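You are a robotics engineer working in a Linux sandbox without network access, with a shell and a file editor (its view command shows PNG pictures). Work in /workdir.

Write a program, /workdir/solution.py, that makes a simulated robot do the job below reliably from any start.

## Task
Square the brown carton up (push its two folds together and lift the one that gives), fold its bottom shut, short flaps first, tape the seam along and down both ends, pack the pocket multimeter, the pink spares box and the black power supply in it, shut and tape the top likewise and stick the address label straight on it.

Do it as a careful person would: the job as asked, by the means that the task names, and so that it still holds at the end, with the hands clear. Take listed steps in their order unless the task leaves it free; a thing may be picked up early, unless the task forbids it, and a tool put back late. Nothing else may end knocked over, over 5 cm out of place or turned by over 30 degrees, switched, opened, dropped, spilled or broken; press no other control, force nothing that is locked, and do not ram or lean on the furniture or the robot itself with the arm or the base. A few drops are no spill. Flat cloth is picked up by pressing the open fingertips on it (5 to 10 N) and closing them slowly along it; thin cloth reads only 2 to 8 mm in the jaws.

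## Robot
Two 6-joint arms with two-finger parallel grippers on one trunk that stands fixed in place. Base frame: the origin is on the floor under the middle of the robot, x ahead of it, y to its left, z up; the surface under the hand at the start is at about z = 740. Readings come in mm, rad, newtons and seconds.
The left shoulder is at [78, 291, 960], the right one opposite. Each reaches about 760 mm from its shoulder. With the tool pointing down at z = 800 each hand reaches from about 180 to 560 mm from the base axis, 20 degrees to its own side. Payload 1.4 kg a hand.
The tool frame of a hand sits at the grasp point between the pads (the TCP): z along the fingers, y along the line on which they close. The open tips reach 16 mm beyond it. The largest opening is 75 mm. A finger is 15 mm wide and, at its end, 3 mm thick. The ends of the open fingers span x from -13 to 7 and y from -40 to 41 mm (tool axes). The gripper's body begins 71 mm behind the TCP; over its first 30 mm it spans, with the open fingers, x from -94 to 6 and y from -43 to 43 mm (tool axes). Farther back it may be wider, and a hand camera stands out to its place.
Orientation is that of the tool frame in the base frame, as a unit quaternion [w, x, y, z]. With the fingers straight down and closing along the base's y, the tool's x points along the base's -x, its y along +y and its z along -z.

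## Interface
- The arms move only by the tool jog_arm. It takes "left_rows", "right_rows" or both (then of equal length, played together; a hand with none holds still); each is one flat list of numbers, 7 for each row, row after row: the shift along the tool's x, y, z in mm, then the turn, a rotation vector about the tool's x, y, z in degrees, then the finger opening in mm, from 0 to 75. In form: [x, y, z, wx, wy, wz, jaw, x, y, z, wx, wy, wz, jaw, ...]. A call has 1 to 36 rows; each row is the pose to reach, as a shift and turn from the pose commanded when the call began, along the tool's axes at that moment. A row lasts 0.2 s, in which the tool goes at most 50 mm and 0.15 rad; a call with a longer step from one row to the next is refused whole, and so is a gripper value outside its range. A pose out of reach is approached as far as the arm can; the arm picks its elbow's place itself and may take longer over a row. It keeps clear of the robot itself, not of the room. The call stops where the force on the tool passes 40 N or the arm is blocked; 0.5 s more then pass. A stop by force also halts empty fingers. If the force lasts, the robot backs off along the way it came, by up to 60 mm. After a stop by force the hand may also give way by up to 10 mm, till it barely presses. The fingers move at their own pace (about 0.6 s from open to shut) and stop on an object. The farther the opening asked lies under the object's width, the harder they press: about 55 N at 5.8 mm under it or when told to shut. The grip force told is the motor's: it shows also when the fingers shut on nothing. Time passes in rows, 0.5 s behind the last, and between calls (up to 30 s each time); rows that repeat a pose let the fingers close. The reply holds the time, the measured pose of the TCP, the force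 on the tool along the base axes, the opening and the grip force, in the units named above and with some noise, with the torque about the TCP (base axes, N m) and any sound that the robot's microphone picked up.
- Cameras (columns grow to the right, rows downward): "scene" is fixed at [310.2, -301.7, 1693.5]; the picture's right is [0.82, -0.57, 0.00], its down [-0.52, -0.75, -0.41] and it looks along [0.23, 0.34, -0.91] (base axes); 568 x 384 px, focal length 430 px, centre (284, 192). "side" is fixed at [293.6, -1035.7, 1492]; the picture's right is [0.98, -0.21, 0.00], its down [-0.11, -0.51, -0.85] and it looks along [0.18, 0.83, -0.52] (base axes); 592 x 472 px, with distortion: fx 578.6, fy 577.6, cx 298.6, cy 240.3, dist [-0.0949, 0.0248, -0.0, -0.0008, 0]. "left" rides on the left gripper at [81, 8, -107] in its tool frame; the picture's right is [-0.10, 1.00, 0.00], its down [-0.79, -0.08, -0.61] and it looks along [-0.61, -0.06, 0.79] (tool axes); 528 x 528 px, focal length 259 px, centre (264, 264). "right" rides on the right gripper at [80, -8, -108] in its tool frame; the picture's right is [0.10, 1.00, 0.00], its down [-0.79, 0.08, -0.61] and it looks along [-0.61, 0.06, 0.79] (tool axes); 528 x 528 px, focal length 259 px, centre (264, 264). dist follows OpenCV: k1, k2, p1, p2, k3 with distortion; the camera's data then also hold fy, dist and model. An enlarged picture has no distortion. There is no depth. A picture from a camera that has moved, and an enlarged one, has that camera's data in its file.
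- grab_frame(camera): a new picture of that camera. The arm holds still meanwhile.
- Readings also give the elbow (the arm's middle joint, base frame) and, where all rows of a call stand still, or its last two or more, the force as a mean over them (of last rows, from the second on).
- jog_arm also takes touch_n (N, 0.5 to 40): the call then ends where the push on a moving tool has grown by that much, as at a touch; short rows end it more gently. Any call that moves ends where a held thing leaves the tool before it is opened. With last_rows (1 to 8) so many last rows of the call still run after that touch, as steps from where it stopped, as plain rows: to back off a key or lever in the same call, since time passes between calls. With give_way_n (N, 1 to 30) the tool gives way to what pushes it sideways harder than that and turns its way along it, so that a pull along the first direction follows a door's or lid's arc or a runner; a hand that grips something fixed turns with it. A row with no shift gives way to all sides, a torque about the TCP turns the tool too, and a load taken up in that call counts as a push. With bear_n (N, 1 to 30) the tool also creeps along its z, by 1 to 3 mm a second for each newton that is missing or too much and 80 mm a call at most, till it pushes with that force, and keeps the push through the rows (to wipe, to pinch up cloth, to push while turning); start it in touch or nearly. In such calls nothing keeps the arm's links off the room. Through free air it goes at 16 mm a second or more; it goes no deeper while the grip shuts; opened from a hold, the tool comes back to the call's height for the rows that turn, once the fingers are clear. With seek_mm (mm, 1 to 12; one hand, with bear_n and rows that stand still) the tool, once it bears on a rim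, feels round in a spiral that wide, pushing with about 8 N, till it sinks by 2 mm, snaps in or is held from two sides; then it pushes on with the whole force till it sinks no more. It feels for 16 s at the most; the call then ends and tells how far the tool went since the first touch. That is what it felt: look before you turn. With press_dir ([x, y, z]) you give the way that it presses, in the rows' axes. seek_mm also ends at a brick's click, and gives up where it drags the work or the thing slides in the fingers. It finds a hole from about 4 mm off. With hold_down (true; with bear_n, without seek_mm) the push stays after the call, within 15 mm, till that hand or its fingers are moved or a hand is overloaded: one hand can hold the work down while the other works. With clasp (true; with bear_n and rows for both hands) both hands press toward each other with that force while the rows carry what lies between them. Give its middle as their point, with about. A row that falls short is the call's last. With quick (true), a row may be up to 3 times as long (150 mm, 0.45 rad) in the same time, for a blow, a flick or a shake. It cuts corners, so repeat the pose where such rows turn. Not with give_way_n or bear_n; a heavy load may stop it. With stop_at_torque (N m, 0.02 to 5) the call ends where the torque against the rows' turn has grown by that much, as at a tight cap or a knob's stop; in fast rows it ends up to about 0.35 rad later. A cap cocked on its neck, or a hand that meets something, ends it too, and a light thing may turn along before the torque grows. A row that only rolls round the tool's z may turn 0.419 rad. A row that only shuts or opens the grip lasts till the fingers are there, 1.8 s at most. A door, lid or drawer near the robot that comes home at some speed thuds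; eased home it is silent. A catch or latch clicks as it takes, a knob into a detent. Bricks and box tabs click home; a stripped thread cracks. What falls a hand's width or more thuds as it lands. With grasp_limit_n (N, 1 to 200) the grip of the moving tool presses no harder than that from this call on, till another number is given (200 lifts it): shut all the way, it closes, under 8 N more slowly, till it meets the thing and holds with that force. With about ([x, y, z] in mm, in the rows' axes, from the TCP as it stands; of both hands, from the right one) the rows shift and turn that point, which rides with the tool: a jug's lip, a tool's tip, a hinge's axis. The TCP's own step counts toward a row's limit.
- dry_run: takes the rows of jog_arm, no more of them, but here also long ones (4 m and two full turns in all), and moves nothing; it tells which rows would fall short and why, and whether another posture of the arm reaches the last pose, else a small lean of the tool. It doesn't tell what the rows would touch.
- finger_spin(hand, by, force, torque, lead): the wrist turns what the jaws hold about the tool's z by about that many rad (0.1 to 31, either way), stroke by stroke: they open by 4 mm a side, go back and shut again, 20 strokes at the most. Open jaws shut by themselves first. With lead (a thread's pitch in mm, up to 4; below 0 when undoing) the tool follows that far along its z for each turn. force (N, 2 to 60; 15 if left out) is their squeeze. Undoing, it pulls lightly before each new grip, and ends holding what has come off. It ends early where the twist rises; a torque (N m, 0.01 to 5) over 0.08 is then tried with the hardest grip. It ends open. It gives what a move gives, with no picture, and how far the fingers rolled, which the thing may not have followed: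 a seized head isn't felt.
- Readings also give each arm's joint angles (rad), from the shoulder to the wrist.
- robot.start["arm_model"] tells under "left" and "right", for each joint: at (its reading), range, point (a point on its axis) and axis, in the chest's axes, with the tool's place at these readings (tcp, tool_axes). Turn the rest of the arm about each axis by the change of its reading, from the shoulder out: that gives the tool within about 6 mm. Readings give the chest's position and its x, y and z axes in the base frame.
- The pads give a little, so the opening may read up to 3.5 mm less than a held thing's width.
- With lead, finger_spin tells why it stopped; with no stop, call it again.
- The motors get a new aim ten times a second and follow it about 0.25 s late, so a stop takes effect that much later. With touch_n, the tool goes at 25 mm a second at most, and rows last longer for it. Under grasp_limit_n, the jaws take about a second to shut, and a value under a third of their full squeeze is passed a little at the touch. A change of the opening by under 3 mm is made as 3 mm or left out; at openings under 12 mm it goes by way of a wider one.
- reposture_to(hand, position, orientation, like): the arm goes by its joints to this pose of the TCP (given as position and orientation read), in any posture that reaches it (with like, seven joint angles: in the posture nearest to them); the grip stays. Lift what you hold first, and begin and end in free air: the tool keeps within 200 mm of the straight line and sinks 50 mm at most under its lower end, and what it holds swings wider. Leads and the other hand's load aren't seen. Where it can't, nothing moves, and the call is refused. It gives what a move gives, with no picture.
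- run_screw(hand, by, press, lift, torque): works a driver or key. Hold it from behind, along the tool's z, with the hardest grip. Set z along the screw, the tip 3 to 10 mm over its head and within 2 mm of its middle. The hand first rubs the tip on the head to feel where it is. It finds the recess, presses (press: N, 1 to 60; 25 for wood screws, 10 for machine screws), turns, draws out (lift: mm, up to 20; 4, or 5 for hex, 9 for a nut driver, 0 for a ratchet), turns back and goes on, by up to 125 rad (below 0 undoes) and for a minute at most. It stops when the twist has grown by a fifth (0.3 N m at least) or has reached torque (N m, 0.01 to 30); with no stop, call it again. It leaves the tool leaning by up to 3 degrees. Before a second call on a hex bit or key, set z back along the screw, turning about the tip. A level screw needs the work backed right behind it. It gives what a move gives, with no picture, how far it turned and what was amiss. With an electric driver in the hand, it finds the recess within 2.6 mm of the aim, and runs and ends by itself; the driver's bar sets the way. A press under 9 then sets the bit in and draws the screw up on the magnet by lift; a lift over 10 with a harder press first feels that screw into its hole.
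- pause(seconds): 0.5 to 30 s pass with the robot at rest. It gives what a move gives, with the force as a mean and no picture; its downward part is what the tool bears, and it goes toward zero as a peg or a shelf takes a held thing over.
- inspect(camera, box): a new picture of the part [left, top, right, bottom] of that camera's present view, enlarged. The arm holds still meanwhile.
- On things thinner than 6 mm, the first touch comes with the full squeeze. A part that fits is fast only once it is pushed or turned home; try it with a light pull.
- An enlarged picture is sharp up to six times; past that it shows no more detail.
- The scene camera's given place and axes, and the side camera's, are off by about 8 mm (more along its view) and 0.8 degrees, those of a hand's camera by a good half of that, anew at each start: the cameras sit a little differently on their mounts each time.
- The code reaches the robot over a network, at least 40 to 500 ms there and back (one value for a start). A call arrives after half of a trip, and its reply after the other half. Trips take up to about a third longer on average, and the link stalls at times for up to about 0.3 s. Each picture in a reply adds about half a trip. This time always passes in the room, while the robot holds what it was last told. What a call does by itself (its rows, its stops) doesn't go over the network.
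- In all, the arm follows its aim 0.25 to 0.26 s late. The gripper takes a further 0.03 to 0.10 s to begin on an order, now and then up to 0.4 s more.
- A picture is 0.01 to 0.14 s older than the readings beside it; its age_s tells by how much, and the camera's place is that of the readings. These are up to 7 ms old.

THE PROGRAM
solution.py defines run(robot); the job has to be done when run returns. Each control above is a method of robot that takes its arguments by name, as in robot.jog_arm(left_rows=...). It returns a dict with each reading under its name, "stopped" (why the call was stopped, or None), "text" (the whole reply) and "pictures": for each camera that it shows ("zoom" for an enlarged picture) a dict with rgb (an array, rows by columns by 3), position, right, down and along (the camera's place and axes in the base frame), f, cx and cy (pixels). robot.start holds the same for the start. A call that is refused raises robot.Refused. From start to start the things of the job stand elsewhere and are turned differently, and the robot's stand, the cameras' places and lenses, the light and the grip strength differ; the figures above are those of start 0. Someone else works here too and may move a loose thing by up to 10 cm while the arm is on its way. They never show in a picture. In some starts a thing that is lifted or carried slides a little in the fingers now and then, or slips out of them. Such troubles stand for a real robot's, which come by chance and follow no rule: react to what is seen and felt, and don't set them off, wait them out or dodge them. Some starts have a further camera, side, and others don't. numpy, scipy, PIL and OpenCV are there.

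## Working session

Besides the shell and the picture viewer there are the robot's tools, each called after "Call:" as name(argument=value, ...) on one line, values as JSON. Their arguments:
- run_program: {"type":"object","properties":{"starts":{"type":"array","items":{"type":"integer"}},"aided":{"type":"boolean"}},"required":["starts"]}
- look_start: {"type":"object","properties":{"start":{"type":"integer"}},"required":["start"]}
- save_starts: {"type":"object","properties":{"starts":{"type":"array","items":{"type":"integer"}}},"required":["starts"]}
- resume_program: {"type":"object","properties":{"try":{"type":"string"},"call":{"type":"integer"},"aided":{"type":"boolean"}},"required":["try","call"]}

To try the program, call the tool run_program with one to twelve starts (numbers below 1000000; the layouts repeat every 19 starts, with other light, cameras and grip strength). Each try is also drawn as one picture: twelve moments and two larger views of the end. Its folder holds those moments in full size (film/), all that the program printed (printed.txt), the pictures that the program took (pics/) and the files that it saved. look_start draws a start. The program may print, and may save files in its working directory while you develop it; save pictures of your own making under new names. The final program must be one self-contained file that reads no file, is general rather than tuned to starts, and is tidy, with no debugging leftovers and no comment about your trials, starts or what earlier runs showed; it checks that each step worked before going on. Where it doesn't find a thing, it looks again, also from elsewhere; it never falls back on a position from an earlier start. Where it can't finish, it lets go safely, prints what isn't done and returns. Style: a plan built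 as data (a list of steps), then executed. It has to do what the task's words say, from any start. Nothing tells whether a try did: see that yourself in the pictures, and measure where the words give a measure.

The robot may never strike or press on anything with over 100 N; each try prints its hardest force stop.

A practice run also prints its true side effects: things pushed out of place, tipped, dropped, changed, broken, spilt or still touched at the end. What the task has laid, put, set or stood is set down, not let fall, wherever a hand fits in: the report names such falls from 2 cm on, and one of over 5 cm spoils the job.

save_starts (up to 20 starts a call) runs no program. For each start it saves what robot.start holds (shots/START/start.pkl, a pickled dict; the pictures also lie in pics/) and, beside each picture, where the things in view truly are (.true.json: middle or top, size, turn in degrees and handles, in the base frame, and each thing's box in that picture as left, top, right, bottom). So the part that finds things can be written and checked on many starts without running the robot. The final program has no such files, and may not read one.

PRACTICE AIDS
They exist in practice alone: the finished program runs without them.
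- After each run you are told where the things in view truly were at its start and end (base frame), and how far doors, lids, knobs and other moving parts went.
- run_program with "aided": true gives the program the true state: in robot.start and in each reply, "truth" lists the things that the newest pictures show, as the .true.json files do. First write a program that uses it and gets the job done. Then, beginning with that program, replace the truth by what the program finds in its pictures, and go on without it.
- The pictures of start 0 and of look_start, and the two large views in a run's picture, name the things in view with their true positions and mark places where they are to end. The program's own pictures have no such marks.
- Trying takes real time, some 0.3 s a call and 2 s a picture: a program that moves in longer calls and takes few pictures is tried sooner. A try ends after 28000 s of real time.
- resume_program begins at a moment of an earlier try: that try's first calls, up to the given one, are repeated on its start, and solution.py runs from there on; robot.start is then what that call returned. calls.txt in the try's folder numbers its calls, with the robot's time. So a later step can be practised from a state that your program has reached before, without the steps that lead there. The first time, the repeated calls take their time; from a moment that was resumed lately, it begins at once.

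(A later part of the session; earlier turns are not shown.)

```bash
cd /workdir && ls && ls src tools && wc -l src/*.py
```

```text
old
pics
runs
shots
solution.py
src
start0
tools
v
src:
base.py
cam.py
dev.py
edges.py
find.py
look.py
plan.py
rig.py
steps.py
world.py

tools:
__pycache__
build.py
fake.py
fall.sh
go.py
l.sh
lab.py
layouts.pkl
load.py
logs.sh
mont.py
moves.py
show.sh
   112 src/base.py
   130 src/cam.py
   147 src/dev.py
   160 src/edges.py
   132 src/find.py
   206 src/look.py
   110 src/plan.py
   330 src/rig.py
   866 src/steps.py
   184 src/world.py
  2377 total
```

```bash
cd /workdir && cat src/edges.py
```

```text
COLOURS = {"yellow": ((0.0, -0.65, 0.05), (0.12, 0.35, 0.45)), "pink": ((0.13, 0.31, 0.15), (0.1, 0.12, 0.4)),
           "black": ((-0.15, 0.27, -0.75), (0.12, 0.17, 0.4)), "white": ((-0.21, 0.29, 0.5), (0.12, 0.14, 0.3)),
           "orange": ((0.17, -0.4, -0.05), (0.12, 0.22, 0.4)), "blue": ((-0.52, 0.62, -0.2), (0.22, 0.22, 0.45)),
           "wood": ((0.0, 0.0, 0.0), (0.06, 0.12, 0.45))}
PIXEL = 2.0


class Outline:
    """What a thing looks like: points on the edges of boxes and on further lines, and points of known colour."""

    def __init__(self, boxes=(), lines=(), step=14.0, **colours):
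        lines = list(lines)
        for box in boxes:
            for axis in np.nonzero(box.half > 4)[0]:
                for corner in itertools.product(*[(1,) if k == axis else (-1, 1) for k in range(3)]):
                    lines.append(box.pose @ (box.half * corner * [(1, 1, 1), 1 - 2 * np.eye(3)[axis]]))
        counts = [max(1, int(norm(b - a) / step + 0.371)) for a, b in lines]
        self.boxes, self.colours = list(boxes), {name: np.array(points, float) for name, points in colours.items()}
        self.points = np.vstack([a + np.outer((np.arange(n) + 0.5) / n, b - a) for (a, b), n in zip(lines, counts)])
        self.ways = np.repeat([unit(b - a) for a, b in lines], counts, axis=0)

    def at(self, place):
        moved = copy.copy(self)
        moved.points, moved.ways = place @ self.points, self.ways @ place.R.T
        moved.boxes = [b.at(place) for b in self.boxes]
        moved.colours = {name: place @ points for name, points in self.colours.items()}
        return moved


def loop(points):
    points = np.array(points, float)
    return list(zip(points, np.roll(points, 1, axis=0)))


def circle(centre, radius, n):
    return [centre + heading(360 * k / n) * radius for k in range(n)]


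def rectangle(x, y, z):
    return [(x / 2, y / 2, z), (-x / 2, y / 2, z), (-x / 2, -y / 2, z), (x / 2, -y / 2, z)]


def border(x, y, z):
    return [a + (b - a) * f for a, b in loop(rectangle(x, y, z)) for f in (0, 0.25, 0.5, 0.75)]


def in_sight(points, eye, boxes):
    """Which of the points no box hides from the eye."""
    seen = np.ones(len(points), bool)
    for box in boxes:
        start, half = box.pose.inv() @ eye, np.maximum(box.half - 0.3, 0.01)
        along = (points - eye) @ box.pose.R + 1e-9
        a, b = (-half - start) / along, (half - start) / along
        seen &= np.minimum(a, b).max(1) > np.minimum(np.maximum(a, b).min(1), 1)
    return seen


def edge_map(shade, free):
    """How clear an edge runs through each pixel (0 to about 1), as a vector at twice the angle of its normal."""
    gx, gy = (cv2.Sobel(shade, -1, *d) / 8 for d in ((1, 0), (0, 1)))
    xx, xy, yy = (np.mean(a * b, -1) for a, b in ((gx, gx), (gx, gy), (gy, gy)))
    grain = 5 * np.median((xx + yy)[free > 0]) + 0.008 ** 2
    return np.dstack([xx - yy, 2 * xy]) * (0.7 / grain / (1 + (xx + yy) / grain) ** 0.9 * free)[..., None].astype(np.float32)


def doubled(normal):
    return np.stack([normal[..., 0] ** 2 - normal[..., 1] ** 2, 2 * normal[..., 0] * normal[..., 1]], -1)


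def likeness(shade, colour):
    """How well (0 to 1) shades, measured against the table top, go with a colour."""
    red, green, blue = np.moveaxis(shade, -1, 0)
    middle, spread = np.float32(COLOURS[colour])
    return np.exp(-np.sum(((np.stack([red - green, blue - green, green], -1) - middle) / spread) ** 2, -1) ** 2 / 4)


def plan(views, low, size, z, colours=(), edges=False):
    """Maps of colours and edges on a level grid (rows along y); near and steep views count most."""
    x, y = np.meshgrid(*(low[k] + PIXEL * np.arange(size[k]) for k in (0, 1)))
    grid, maps, total = np.dstack([x, y, np.full(x.shape, z)]), {}, 1e-3
    for view in views:
        uv = view.project(grid)
        free = view.pick(uv, view.free)
        if free.sum() > 50:
            shade, height = view.sample(uv, view.shade), view.pose.p[2] - z
            weight = np.float32(free * (300 * height ** 2 / np.sum((grid - view.pose.p) ** 2, -1) ** 1.5) ** 2)
            found = {colour: likeness(shade, colour)[..., None] for colour in colours}
            if edges:
                sharp = edge_map(shade, free)
                found["edges"] = 2 * (cv2.GaussianBlur(sharp, (0, 0), 1) - cv2.GaussianBlur(sharp, (0, 0), 5))
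            maps = {name: maps.get(name, 0) + m * weight[..., None] for name, m in found.items()}
            total = total + weight[..., None]
    return {name: m / total for name, m in maps.items()}


def search(views, outline, place, reach, turn, count=3):
    """The likeliest places of a thing on the table, within reach (mm) and turn (degrees) of place."""
    there = outline.at(place)
    seen = np.mean([in_sight(there.points, v.pose.p, there.boxes) for v in views], axis=0) > 0.4
    seen = np.nonzero(seen & (np.abs(there.ways[:, 2]) < 0.1))[0]
    seen = seen[::1 + len(seen) // 160]
    marks = [("edges", p, w, 1 / len(seen)) for p, w in zip(outline.points[seen], outline.ways[seen])]
    marks += [(name, p, None, 1 / len(ps) / len(outline.colours)) for name, ps in outline.colours.items() for p in ps]
    radius = max(norm(p[:2]) for _, p, _, _ in marks)
    rim, size = int(radius / PIXEL) + 2, np.broadcast_to(np.int32(np.array(reach) * 2 / PIXEL + 1), 2)
    low, storey = place.p[:2] - np.array(reach), lambda p: 5 * round(p[2] / 5)
    maps = {}
    for z in {storey(p) for _, p, _, _ in marks}:
        names = {name for name, p, _, _ in marks if storey(p) == z}
        maps[z] = plan(views, low - rim * PIXEL, size + 2 * rim, TABLE + z, names - {"edges"}, "edges" in names)
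    found = []
    for yaw in bearing(place.R[:, 0]) + np.linspace(-turn, turn, 1 + 2 * math.ceil(turn * radius / 380)):
        R, score = rot(UP, yaw), np.zeros(size[::-1], np.float32)
        for name, p, way, weight in marks:
            if name in maps[storey(p)]:
                i, j = np.rint((R @ p)[:2] / PIXEL).astype(int) + rim
                part = maps[storey(p)][name][j:j + size[1], i:i + size[0]]
                for k, factor in enumerate([1] if way is None else -doubled(R @ way)):
                    score += part[..., k] * np.float32(weight * factor)
        j, i = np.unravel_index(score.argmax(), score.shape)
        found.append((score[j, i], level((*low + PIXEL * vec(i, j), TABLE), yaw)))
    best = []
    for _, spot in sorted(found, key=lambda f: -f[0]):
        if all(max(np.divide(spot.gap(b), (10, 8))) > 1 for b in best):
            best.append(spot)
    return best[:count]


def refine(views, shape, x, spread, others=(), widths=(4, 3, 2, 2, 1.5, 1.2)):
    """Draw the outline shape(x) onto the nearest edges in the views; returns x and how well it is known."""
    x, first, spread = np.array(x, float), np.array(x, float), np.array(spread, float)
    for width in widths:
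        outline, offsets, rows = shape(x), np.linspace(-2.5, 2.5, 31) * width, [np.zeros((0, len(x) + 1))]
        moves = np.array([shape(x + step * 0.01).points - outline.points for step in np.diag(spread)])
        for view in views:
            k = view.shows(outline.points, [*outline.boxes, *others])
            if k.any():
                uv, normal, strength = view.edges_near(outline.points[k], outline.ways[k], offsets)
                weight = np.maximum(strength, 0) ** 2 * np.exp(-0.5 * (offsets / width) ** 2) + 1e-9
                near = weight * (np.abs(offsets - offsets[weight.argmax(1), None]) < 1.3)
                slopes = np.sum((view.project(outline.points[k] + moves[:, k]) - uv) * normal, -1).T / 0.01
                rows.append(np.column_stack([slopes, near @ offsets / near.sum(1)]) * np.sqrt(weight.max(1))[:, None] / width)
        J, r = np.vstack(rows)[:, :-1], np.vstack(rows)[:, -1]
        doubt = np.linalg.inv(J.T @ J + np.eye(len(x)))
        x += spread * (doubt @ (J.T @ r - (x - first) / spread))
    return x, spread * np.sqrt(np.diag(doubt))


def clearness(views, outline, others=()):
    """How well (0 to about 1) the views bear out the outline's edges, and the least of its colours."""
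    edges, colours = [np.zeros(10)], {name: [np.zeros(1)] for name in outline.colours}
    for view in views:
        k = view.shows(outline.points, [*outline.boxes, *others])
        if k.any():
            strength = view.edges_near(outline.points[k], outline.ways[k], vec(-0.8, 0, 0.8, -7, -5, 5, 7))[2]
            edges.append(strength[:, :3].max(1) - np.maximum(strength[:, 3:].mean(1), 0))
        for name, points in outline.colours.items():
            shade = view.sample(view.project(points)[None], view.shade)[0]
            colours[name].append(likeness(shade, name)[view.shows(points, others)])
    return np.mean(np.concatenate(edges)), min([np.mean(np.concatenate(c)) for c in colours.values()], default=1.0)
```

```bash
cd /workdir && cat src/find.py src/look.py
```

```text
LOOKS = {
    FLAT: Outline(flat_carton(ORIGIN), wood=np.add(border(330, 210, 10), (75, 0, 0))),
    METER: Outline([brick(100, 51, 24)], loop(rectangle(92, 45, 27)), step=7, yellow=border(99, 50, 24), black=border(50, 30, 27)),
    SPARES: Outline([brick(90, 50, 28)], step=7, pink=border(84, 45, 28)),
    SUPPLY: Outline([brick(78, 43, 28.5)], step=7, black=border(68, 34, 28.5), wood=border(100, 66, 28.5)),
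    LABEL: Outline(lines=loop(rectangle(77, 116, LABEL_HEIGHT)), step=7, white=border(68, 106, LABEL_HEIGHT),
                   black=[(x, y, LABEL_HEIGHT) for x in (-50, 50) for y in range(-20, 80, 15)]),
    GUN: Outline([block(ORIGIN, (-186, -62), (-36, -15), (17, 43))], step=9,
                 lines=loop(circle(UP * 55, 37, 24)) + loop(circle(UP * 55, 53.7, 32)) + loop(circle(vec(103, -61, 57), 12, 10)),
                 orange=circle(UP * 55, 45, 10), blue=circle(UP * 55, 26, 6) + [(x, -25, 45) for x in range(-175, -70, 15)]),
    LEAFLET: Outline(lines=loop([SHEET @ (x, 0, z) for x, z in ((-210, 0), (210, 0), (210, 300), (-210, 300))]),
                     white=[(x, 8, 10) for x in range(-200, 201, 25)],
                     wood=[(x, -14, 0) for x in range(-200, 201, 50)] + [(x, 8, 10) for x in (-230, -220, 220, 230)] * 2)}
INSIDE_LOOKS = {name: LOOKS[name].at(Pose(UP * 2 * CARD)) for name in ITEMS}
del INSIDE_LOOKS[SUPPLY].colours["wood"]
CLOSE_LOOKS = {**{name: Outline(LOOKS[name].boxes, loop(rectangle(92, 45, 27)) * (name == METER), step=3) for name in ITEMS},
               GUN: Outline(LOOKS[GUN].boxes, loop(circle(UP * 55, 37, 120)) + loop(circle(UP * 55, 53.7, 160)), step=2)}
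ZONES = {**dict.fromkeys([*ITEMS, LABEL], (470, 80, 300, 300)),
         FLAT: (420, -150, 240, 280), GUN: (480, -480, 260, 280), LEAFLET: (700, -200, 220, 320)}


class Sighting:
    """Where a thing seems to be, how clear its edges and its colours are there, and how loosely the edges fix it."""

    def __init__(self, found, edges, colours, doubt):
        self.found, self.edges, self.colours, self.doubt = found, edges, colours, max(doubt[:3])
        self.merit = edges + colours - self.doubt / 5
        self.sure = edges > 0.27 and colours > (0.3 if edges < 0.75 else 0.1) and self.doubt < 1.2


def best_views(views, outline, count=8):
    middle = outline.points.mean(0)
    return sorted(views, key=lambda v: -v.shows(outline.points, ()).mean() / norm(v.pose.p - middle))[:count]


def locate(views, outline, place, reach, turn, others=()):
    """Search and fit a rigid thing."""
    sightings = []
    for spot in [place] + search(views, outline, place, reach, turn):
        near, put = best_views(views, outline.at(spot)), lambda x: spot @ level((x[0], x[1], 0), x[2])
        x, doubt = refine(near, lambda x: outline.at(put(x)), (0, 0, 0), (6, 6, 4), others)
        found = outline.at(put(x))
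        taken = any(box.distance(found.points.mean(0) - UP * 2) < 0 for box in others)
        sightings.append(Sighting(put(x), *np.multiply(clearness(near, found, others), not taken), doubt))
    return max(sightings, key=lambda s: s.merit)


def locate_held(view, outline, tcp, grip, spread):
    """How a thing lies in the fingers, as the TCP in its axes: it can have slid along the pads and turned between them."""
    held, sightings = lambda x: Pose((x[0], x[3], x[1]), rot((0, 1, 0), x[2])) @ grip.inv(), []
    shape = lambda x: outline.at(tcp @ held(x))
    for seed in itertools.product((0, -3, 3), repeat=3):
        x, doubt = refine([view], shape, vec(*seed, 0) * spread, spread, (), (12, 8, 5, 3, 2) if any(seed) else (5, 3, 2))
        likely = 0.18 * (not any(seed)) - norm(x / spread) / 50
        sightings.append(Sighting(held(x).inv(), clearness([view], shape(x))[0] + likely, 1.0, doubt / 5))
    return max(sightings, key=lambda s: s.edges)


def locate_label(views, pinch, droop):
    """Fit the label as a strip that bends along its length: the pose of its pinched end, and its bends."""
    end = lambda x: pinch @ level(x[:3], x[3])

    def shape(x):
        spine = [end(x).turned(-end(x).R[:, 0], x[4]) @ Pose((0, -57 - PINCH.p[1], 0))]
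        for bend in (*x[5:], 0):
            spine.append(spine[-1] @ Pose((0, 38, 0), rot((-1, 0, 0), bend)))
        rim = [p @ vec(38, 0, 0) for p in spine] + [p @ vec(-38, 0, 0) for p in spine[::-1]]
        return Outline(lines=loop(rim), step=5, white=[p @ vec(side, y, 0) for p in spine[:-1] for side in (-34, 34) for y in (10, 28)])

    fits = []
    for across, along, yaw in itertools.product((0, -10, 10), (0, -8, 8), (0, -12, 12)):
        x = (across, along, 0, yaw, 0, droop, droop / 4)
        for widths in ((9, 6, 4), (4, 3), (2, 1.5)):
            x, doubt = refine(views, shape, x, (5, 5, 1, 4, 2, 6, 5), (), widths)
        fits.append((Sighting(end(x), *clearness(views, shape(x)), doubt / 3), x[4:]))
        if fits[-1][0].edges > 0.78:
            break
    return max(fits, key=lambda fit: fit[0].edges)


def carton_look(box, taped):
    return Outline(box.boxes(), [(box.at(-107, y, CARD), box.at(107, y, CARD)) for y in (-24, 24) if taped], step=10)


def locate_carton(views, box, reach, turn, others=(), trust=1.0):
    """Search and fit the opened carton, with its skew and the angles of its upper flaps; trust is how sure those are."""
    stance, sightings = box.place.inv() @ box.pose, []
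    spread = [6, 6, 3, 3] + [6 if name in box.loose() else 0.01 if box.flat else 2 for name in box.folded]
    for spot in [box.place] + search(views, carton_look(box.moved(stance), box.flat), box.place, reach, turn, 2):
        def put(x):
            place = spot @ level((x[0], x[1], 0), x[2])
            return Carton(place if box.stands else lying(place, box.rim, x[3]).pose, box.rim, x[3], **dict(zip(box.folded, x[4:])))

        shape = lambda x: carton_look(put(x), box.flat)
        x, _ = refine(views, shape, [0, 0, 0, box.skew, *box.folded.values()], spread, others, (7, 5, 4, 3))
        found = put(x).bent(**box.folded)
        for name in box.loose() if trust == 1 or box.folded["near"] > 36 else ("far", "near", *SIDES):
            if name not in SIDES or found.folded["far"] < 15:
                found = found.bent(**{name: flap_angle(views, found, name, others, trust)})
        x, doubt = refine(views, shape, [*x[:4], *found.folded.values()], spread, others, (2.5, 2, 1.5, 1.2))
        sightings.append(Sighting(put(x), *clearness(views, shape(x), others), doubt))
    return max(sightings, key=lambda s: s.merit - box.place.gap(s.found.place)[0] / 2000)


def flap_angle(views, box, name, others, trust):
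    """The angle at which the edges of a flap show best, its free edge above all; in doubt, the one that is expected."""
    others = [*others, *(b for b in box.boxes() if np.any(b.pose.p != box.leaf(name).pose.p))]

    def merit(angle):
        leaf = box.leaf(name, angle)
        end = Outline(lines=[leaf.pose @ (leaf.half * [(-1, y, 1), (1, y, 1)]) for y in (-1, 1)], step=8)
        shown = (clearness(views, end, [leaf, *others])[0] + clearness(views, Outline([leaf], step=8), others)[0]) / 1.5
        return shown - trust * np.clip(abs(angle - box.folded[name]) - 5, 0, 25) / 100

    return max(np.arange(0.0, 110.0 if name in SIDES else 71.0, 2.5), key=merit)


def tape_shows(view, box, points, outward):
    """How much more orange these points of the seam are than the card beside them; nan where the view does not tell."""
    across = points + np.multiply.outer((-8, 8, -46, 46), box.t)[:, None]
    hue = view.sample(view.project(across), view.shade) @ (1, 0, -1)
    seen = np.all([view.shows(row, box.boxes()) for row in across], axis=0) & (unit(view.pose.p - points.mean(0)) @ outward > 0.25)
    return np.where(seen, hue[:2].min(0) - hue[2:].min(0), np.nan)


def table_edges(views):
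    """How far ahead the table begins, and how far to the left it ends."""
    def wooden(low, size, share, axis):
        return np.quantile(plan(views, low, size, TABLE, ["wood"])["wood"][..., 0], share, axis=axis) > 0.4

    near = 130 + PIXEL * np.argmax(np.cumsum(0.5 - np.append(False, wooden(vec(130, -400), (200, 300), 0.5, 0))))
    return near, 150 + PIXEL * np.argmax(np.cumsum(wooden(vec(near + 20, 150), (190, 150), 0.75, 1) - 0.5))
EYE = Pose((81, 0, -107), rot((0, -1, 0), 20))
SURVEY = {"left": [(300, 200), (480, 240), (620, 150), (340, 0), (560, 20), (420, -150), (640, -130)],
          "right": [(430, -590), (600, -520), (300, -330), (640, -300), (400, -130), (640, -100), (500, 60)]}
UNKNOWN = [block(ORIGIN, (150, 1100), (-900, 900), (TABLE, TABLE + 90)),
           block(ORIGIN, (615, 1100), (-900, 900), (TABLE, TABLE + 280))]


def viewpoints(hand, target, distance, dice, slant=(0, 50), toward=(0, 360), count=10):
    """Free poses from which the hand's camera looks at a target; slant and toward are ranges for the line of sight."""
    poses = []
    for _ in range(1500):
        lean = dice.uniform(*slant)
        sight = heading(dice.uniform(*toward)) * sin(lean) - UP * cos(lean)
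        eye = Pose(target - sight * distance * dice.uniform(0.8, 1.2), frame(sight, x=heading(dice.uniform(0, 360)) + UP * 0.3))
        pose = eye @ EYE.inv() @ hand.tool
        if hand.reach(pose) > 0.25 and hand.room(pose, 75) > 25:
            poses.append(pose)
            if len(poses) == count:
                break
    return poses


def survey_poses(hand, dice):
    """Poses that show all of the hand's side of the table, with the joints as differently bent as can be, in a short round."""
    chosen = [hand.goal]
    for x, y in SURVEY[hand.side] * 2:
        bent = np.array([hand.joints(p) for p in chosen])
        novelty = lambda pose: np.min(np.linalg.norm((bent - hand.joints(pose)) * vec(1.3, 1, 1, 1, 1, 0.5), axis=1))
        chosen += sorted(viewpoints(hand, vec(x, y, TABLE), 380, dice, count=6), key=novelty)[-1:]
    route = [chosen.pop(0)]
    while chosen:
        chosen.sort(key=lambda pose: norm((hand.joints(pose) - hand.joints(route[-1])) * SWEEP))
        route.append(chosen.pop(0))
    return route[1:]


class Job:
    """The robot, and what is known about the things on the table."""

    def __init__(self, rig):
        self.rig, self.left, self.right = rig, rig.left, rig.right
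        self.places, self.box, self.dice, self.attempt = {}, None, np.random.default_rng(1), 0
        self.edge = self.brink = self.work = self.kept_free = self.gun_home = None
        self.doubted, self.taped, self.packed = set(), set(), {}
        self.tidy, self.labelled = False, 0

    def know(self, name, place):
        self.places[name], self.rig.world[name] = place, [b.at(place) for b in BODIES[name]]

    def know_carton(self, box):
        self.box, self.rig.world["carton"] = box, box.boxes()
        self.rig.world.pop(FLAT, None)
        self.doubted.discard(FLAT)

    def hold(self, hand, name, grip):
        """The hand has a thing in its fingers; grip is the TCP in the thing's axes."""
        self.rig.world.pop(name, None)
        hand.held, hand.carried = name, carried_along(grip.inv(), HOLDS[name].balls)
        hand.use(grip.inv() @ HOLDS[name].point, HOLDS[name].load)

    def still_holds(self, hand):
        return hand.width > HOLDS[hand.held].width - 10

    def see_held(self, hand):
        """Find how the thing lies in the fingers now, and go by that if it has slid."""
        if not self.still_holds(hand):
            raise Trouble(f"the {hand.held} has slipped out of the fingers")
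        grip = HOLDS[hand.held].point @ hand.tool.inv()
        spread = (3, 0.5 if hand.held == GUN else 3, 3, 1)
        sighting = locate_held(self.snapshot(hand.side, bare=True), CLOSE_LOOKS[hand.held], hand.pose @ hand.tool.inv(), grip, spread)
        note("held", sighting.edges * 100, (sighting.found.inv() @ grip).p, np.degrees(rotvec(sighting.found.R.T @ grip.R))[1])
        if sighting.sure and max(np.divide(grip.gap(sighting.found), (3, 2))) > 1:
            self.hold(hand, hand.held, sighting.found)

    def see_label_held(self):
        """Find, with the right hand's camera, how the label hangs in the left hand's fingers."""
        hand = self.left
        sighting, bends = locate_label([self.snapshot("right", bare=True)], hand.pose, 12)
        note("hangs", sighting.edges * 100, (hand.pose.inv() @ sighting.found).p, np.degrees(rotvec(hand.pose.R.T @ sighting.found.R))[2], bends)
        if not sighting.sure:
            raise Trouble("the label is not to be seen in the fingers")
        hand.use(hand.tool @ hand.pose.inv() @ sighting.found)

    def snapshot(self, side, bare=False):
        rig, hand = self.rig, self.rig.hands[side]
        picture = rig.robot.grab_frame(camera=side)["pictures"][side]
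        balls = np.vstack([arm_balls(h.side, h.pose @ h.tool.inv(), h.width, None if bare else h.carried) for h in rig.hands.values()])
        return View(picture, side, hand.read, hand.pose @ hand.tool.inv(), hand.flaws.slip, balls, rig.world.get("carton", ()))

    def step_back(self, side, target, distance, slant=(15, 50), toward=(0, 360)):
        """Bring a hand's camera to a near-by place from which the other arm does not hide the target."""
        hand = self.rig.hands[side]

        def cost(pose):
            sight = string_of_balls(target, (pose @ hand.tool.inv() @ EYE).p, 40)
            return norm((hand.joints(pose) - hand.joints(hand.goal)) * SWEEP) - 8 * min(apart(sight, hand.other.balls()), 30)

        if poses := viewpoints(hand, target, distance, self.dice, slant, toward):
            with contextlib.suppress(Trouble):
                self.rig.travel(side, min(poses, key=cost))

    def glances(self, target, distance, sides, afresh):
        """Views of a target: from where the hands are, then from farther and farther off."""
        if not afresh:
            yield [self.snapshot(side) for side in sides]
        for factor in (1, 1.1, 1.3):
            for side in sides:
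                self.step_back(side, target, distance * factor)
            yield [self.snapshot(side) for side in sides]

    def sweep(self):
        """Views of all of the table."""
        views = []
        for side, hand in self.rig.hands.items():
            for x, y in () if hand.held else SURVEY[side]:
                self.step_back(side, vec(x, y, TABLE), 400)
                views.append(self.snapshot(side))
        yield views

    def see(self, name, *sides, afresh=False):
        """Find a thing anew, near its place or else anywhere; returns how far it is from where it was thought to be."""
        old, others, seen = self.places[name], self.rig.things(name, "table"), []
        moved, clear = lambda sighting: norm(np.multiply(old.gap(sighting.found), (1, 2))), 0.3 if name == FLAT else 0.42
        for views in itertools.chain(self.glances(self.rig.world[name][0].pose.p, 380 if name == FLAT else 300, sides, afresh), self.sweep()):
            sighting, seen = locate(views, LOOKS[name], old, 40, 15, others), seen + views
            if not sighting.sure or moved(sighting) > 20 or sighting.edges < clear:
                sighting = locate(seen, LOOKS[name], old, min(100 + 50 * len(seen), 450), 90 if name in ITEMS else 180, others)
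            if sighting.sure and (moved(sighting) < 20 or sighting.edges > clear):
                self.know(name, sighting.found)
                self.doubted.discard(name)
                return moved(sighting)
        raise Trouble(f"the {name} is not to be seen")

    def see_carton(self, *sides, afresh=False, or_else=(), trust=1.0):
        """Find the opened carton anew, as it is thought to be or else in one of the other given ways."""
        old, others = self.box, self.rig.things("carton", "table")
        for k, views in enumerate(self.glances(old.place.p + UP * 110, 370, sides, afresh)):
            sighting = max((locate_carton(views, box, 120 + 40 * k, 30 + 20 * k, others, trust) for box in (old, *or_else)), key=lambda s: s.merit)
            moved = norm(np.multiply(old.pose.gap(sighting.found.pose), (1, 2)))
            if sighting.doubt < (0.6 if moved > 10 else 1.2) and sighting.edges > (0.33 if moved > 10 else 0.25):
                self.know_carton(sighting.found)
                return moved
        raise Trouble("the carton is not to be seen")

    def in_place(self):
        """Whether the carton stands where the hands can work on it."""
        work, place = self.work[self.box.rim], self.box.place
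        nearer = (work @ vec(-310, 0, 0) - place @ vec(-310, 0, 0))[0] if self.box.rim == ON_BOTTOM and len(self.taped) < 2 else 0
        return self.box.stands and max(np.divide(work.gap(place), (28, 10))) < 1 and nearer < 13

    def follow_carton(self, *sides):
        moved = self.see_carton(*sides)
        if moved > 10 and not self.in_place():
            raise Trouble("the carton has been moved")
        return moved

    def approach(self, keys_for, see):
        """Bring the hands to the first of some keys, look again from there, and follow if the thing has moved."""
        moved = math.inf
        for _ in range(5):
            if not (keys := keys_for()):
                raise Trouble("the thing is out of reach")
            sides = [side for side in SIDES if side in keys[0]]
            for side in sides:
                hand = self.rig.hands[side]
                if side == sides[0] and apart(hand.balls(keys[0][side]), hand.other.balls()) < 12:
                    park(self, hand.other.side)
                self.rig.travel(side, keys[0][side], keys[0].get(side + "_jaw", 0))
            if moved < 10:
                return keys
            moved = see(*sides)
        raise Trouble("the thing does not stay in its place")


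def survey(job):
    """Look the table over from many sides, learn from that how the arms differ from their readings, and find the things."""
    rig, views = job.rig, []
    rig.world["unknown"] = UNKNOWN
    park(job, *SIDES)
    for side in SIDES:
        for pose in survey_poses(rig.hands[side], job.dice):
            rig.travel(side, pose, 75)
            views.append(job.snapshot(side))
        park(job, side)
    flaws = calibrate(views)

    def find(name):
        for view in views:
            view.pose = view.place(flaws[view.side])
        x, y, *reach = ZONES[name]
        sighting = locate(views, LOOKS[name], level((x, y, TABLE), -90), reach, 90 if name in (*ITEMS, LEAFLET) else 180)
        if not sighting.sure:
            raise Trouble(f"the {name} is not to be seen")
        return sighting.found

    flat = find(FLAT)
    shape = lambda x: LOOKS[FLAT].at(flat @ level(x[:3], x[3]))
    (_, _, rise, _), _ = refine(best_views(views, shape(np.zeros(4)), 16), shape, np.zeros(4), (5, 5, 5, 1))
    for side, hand in rig.hands.items():
        flaws[side].base = flaws[side].base - UP * rise
        hand.flaws = flaws[side]
        hand.goal = hand.pose
    for name in LOOKS:
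        job.know(name, find(name))
    (job.edge, job.brink), job.gun_home = table_edges(views), job.places[GUN]
    del rig.world["unknown"]
```

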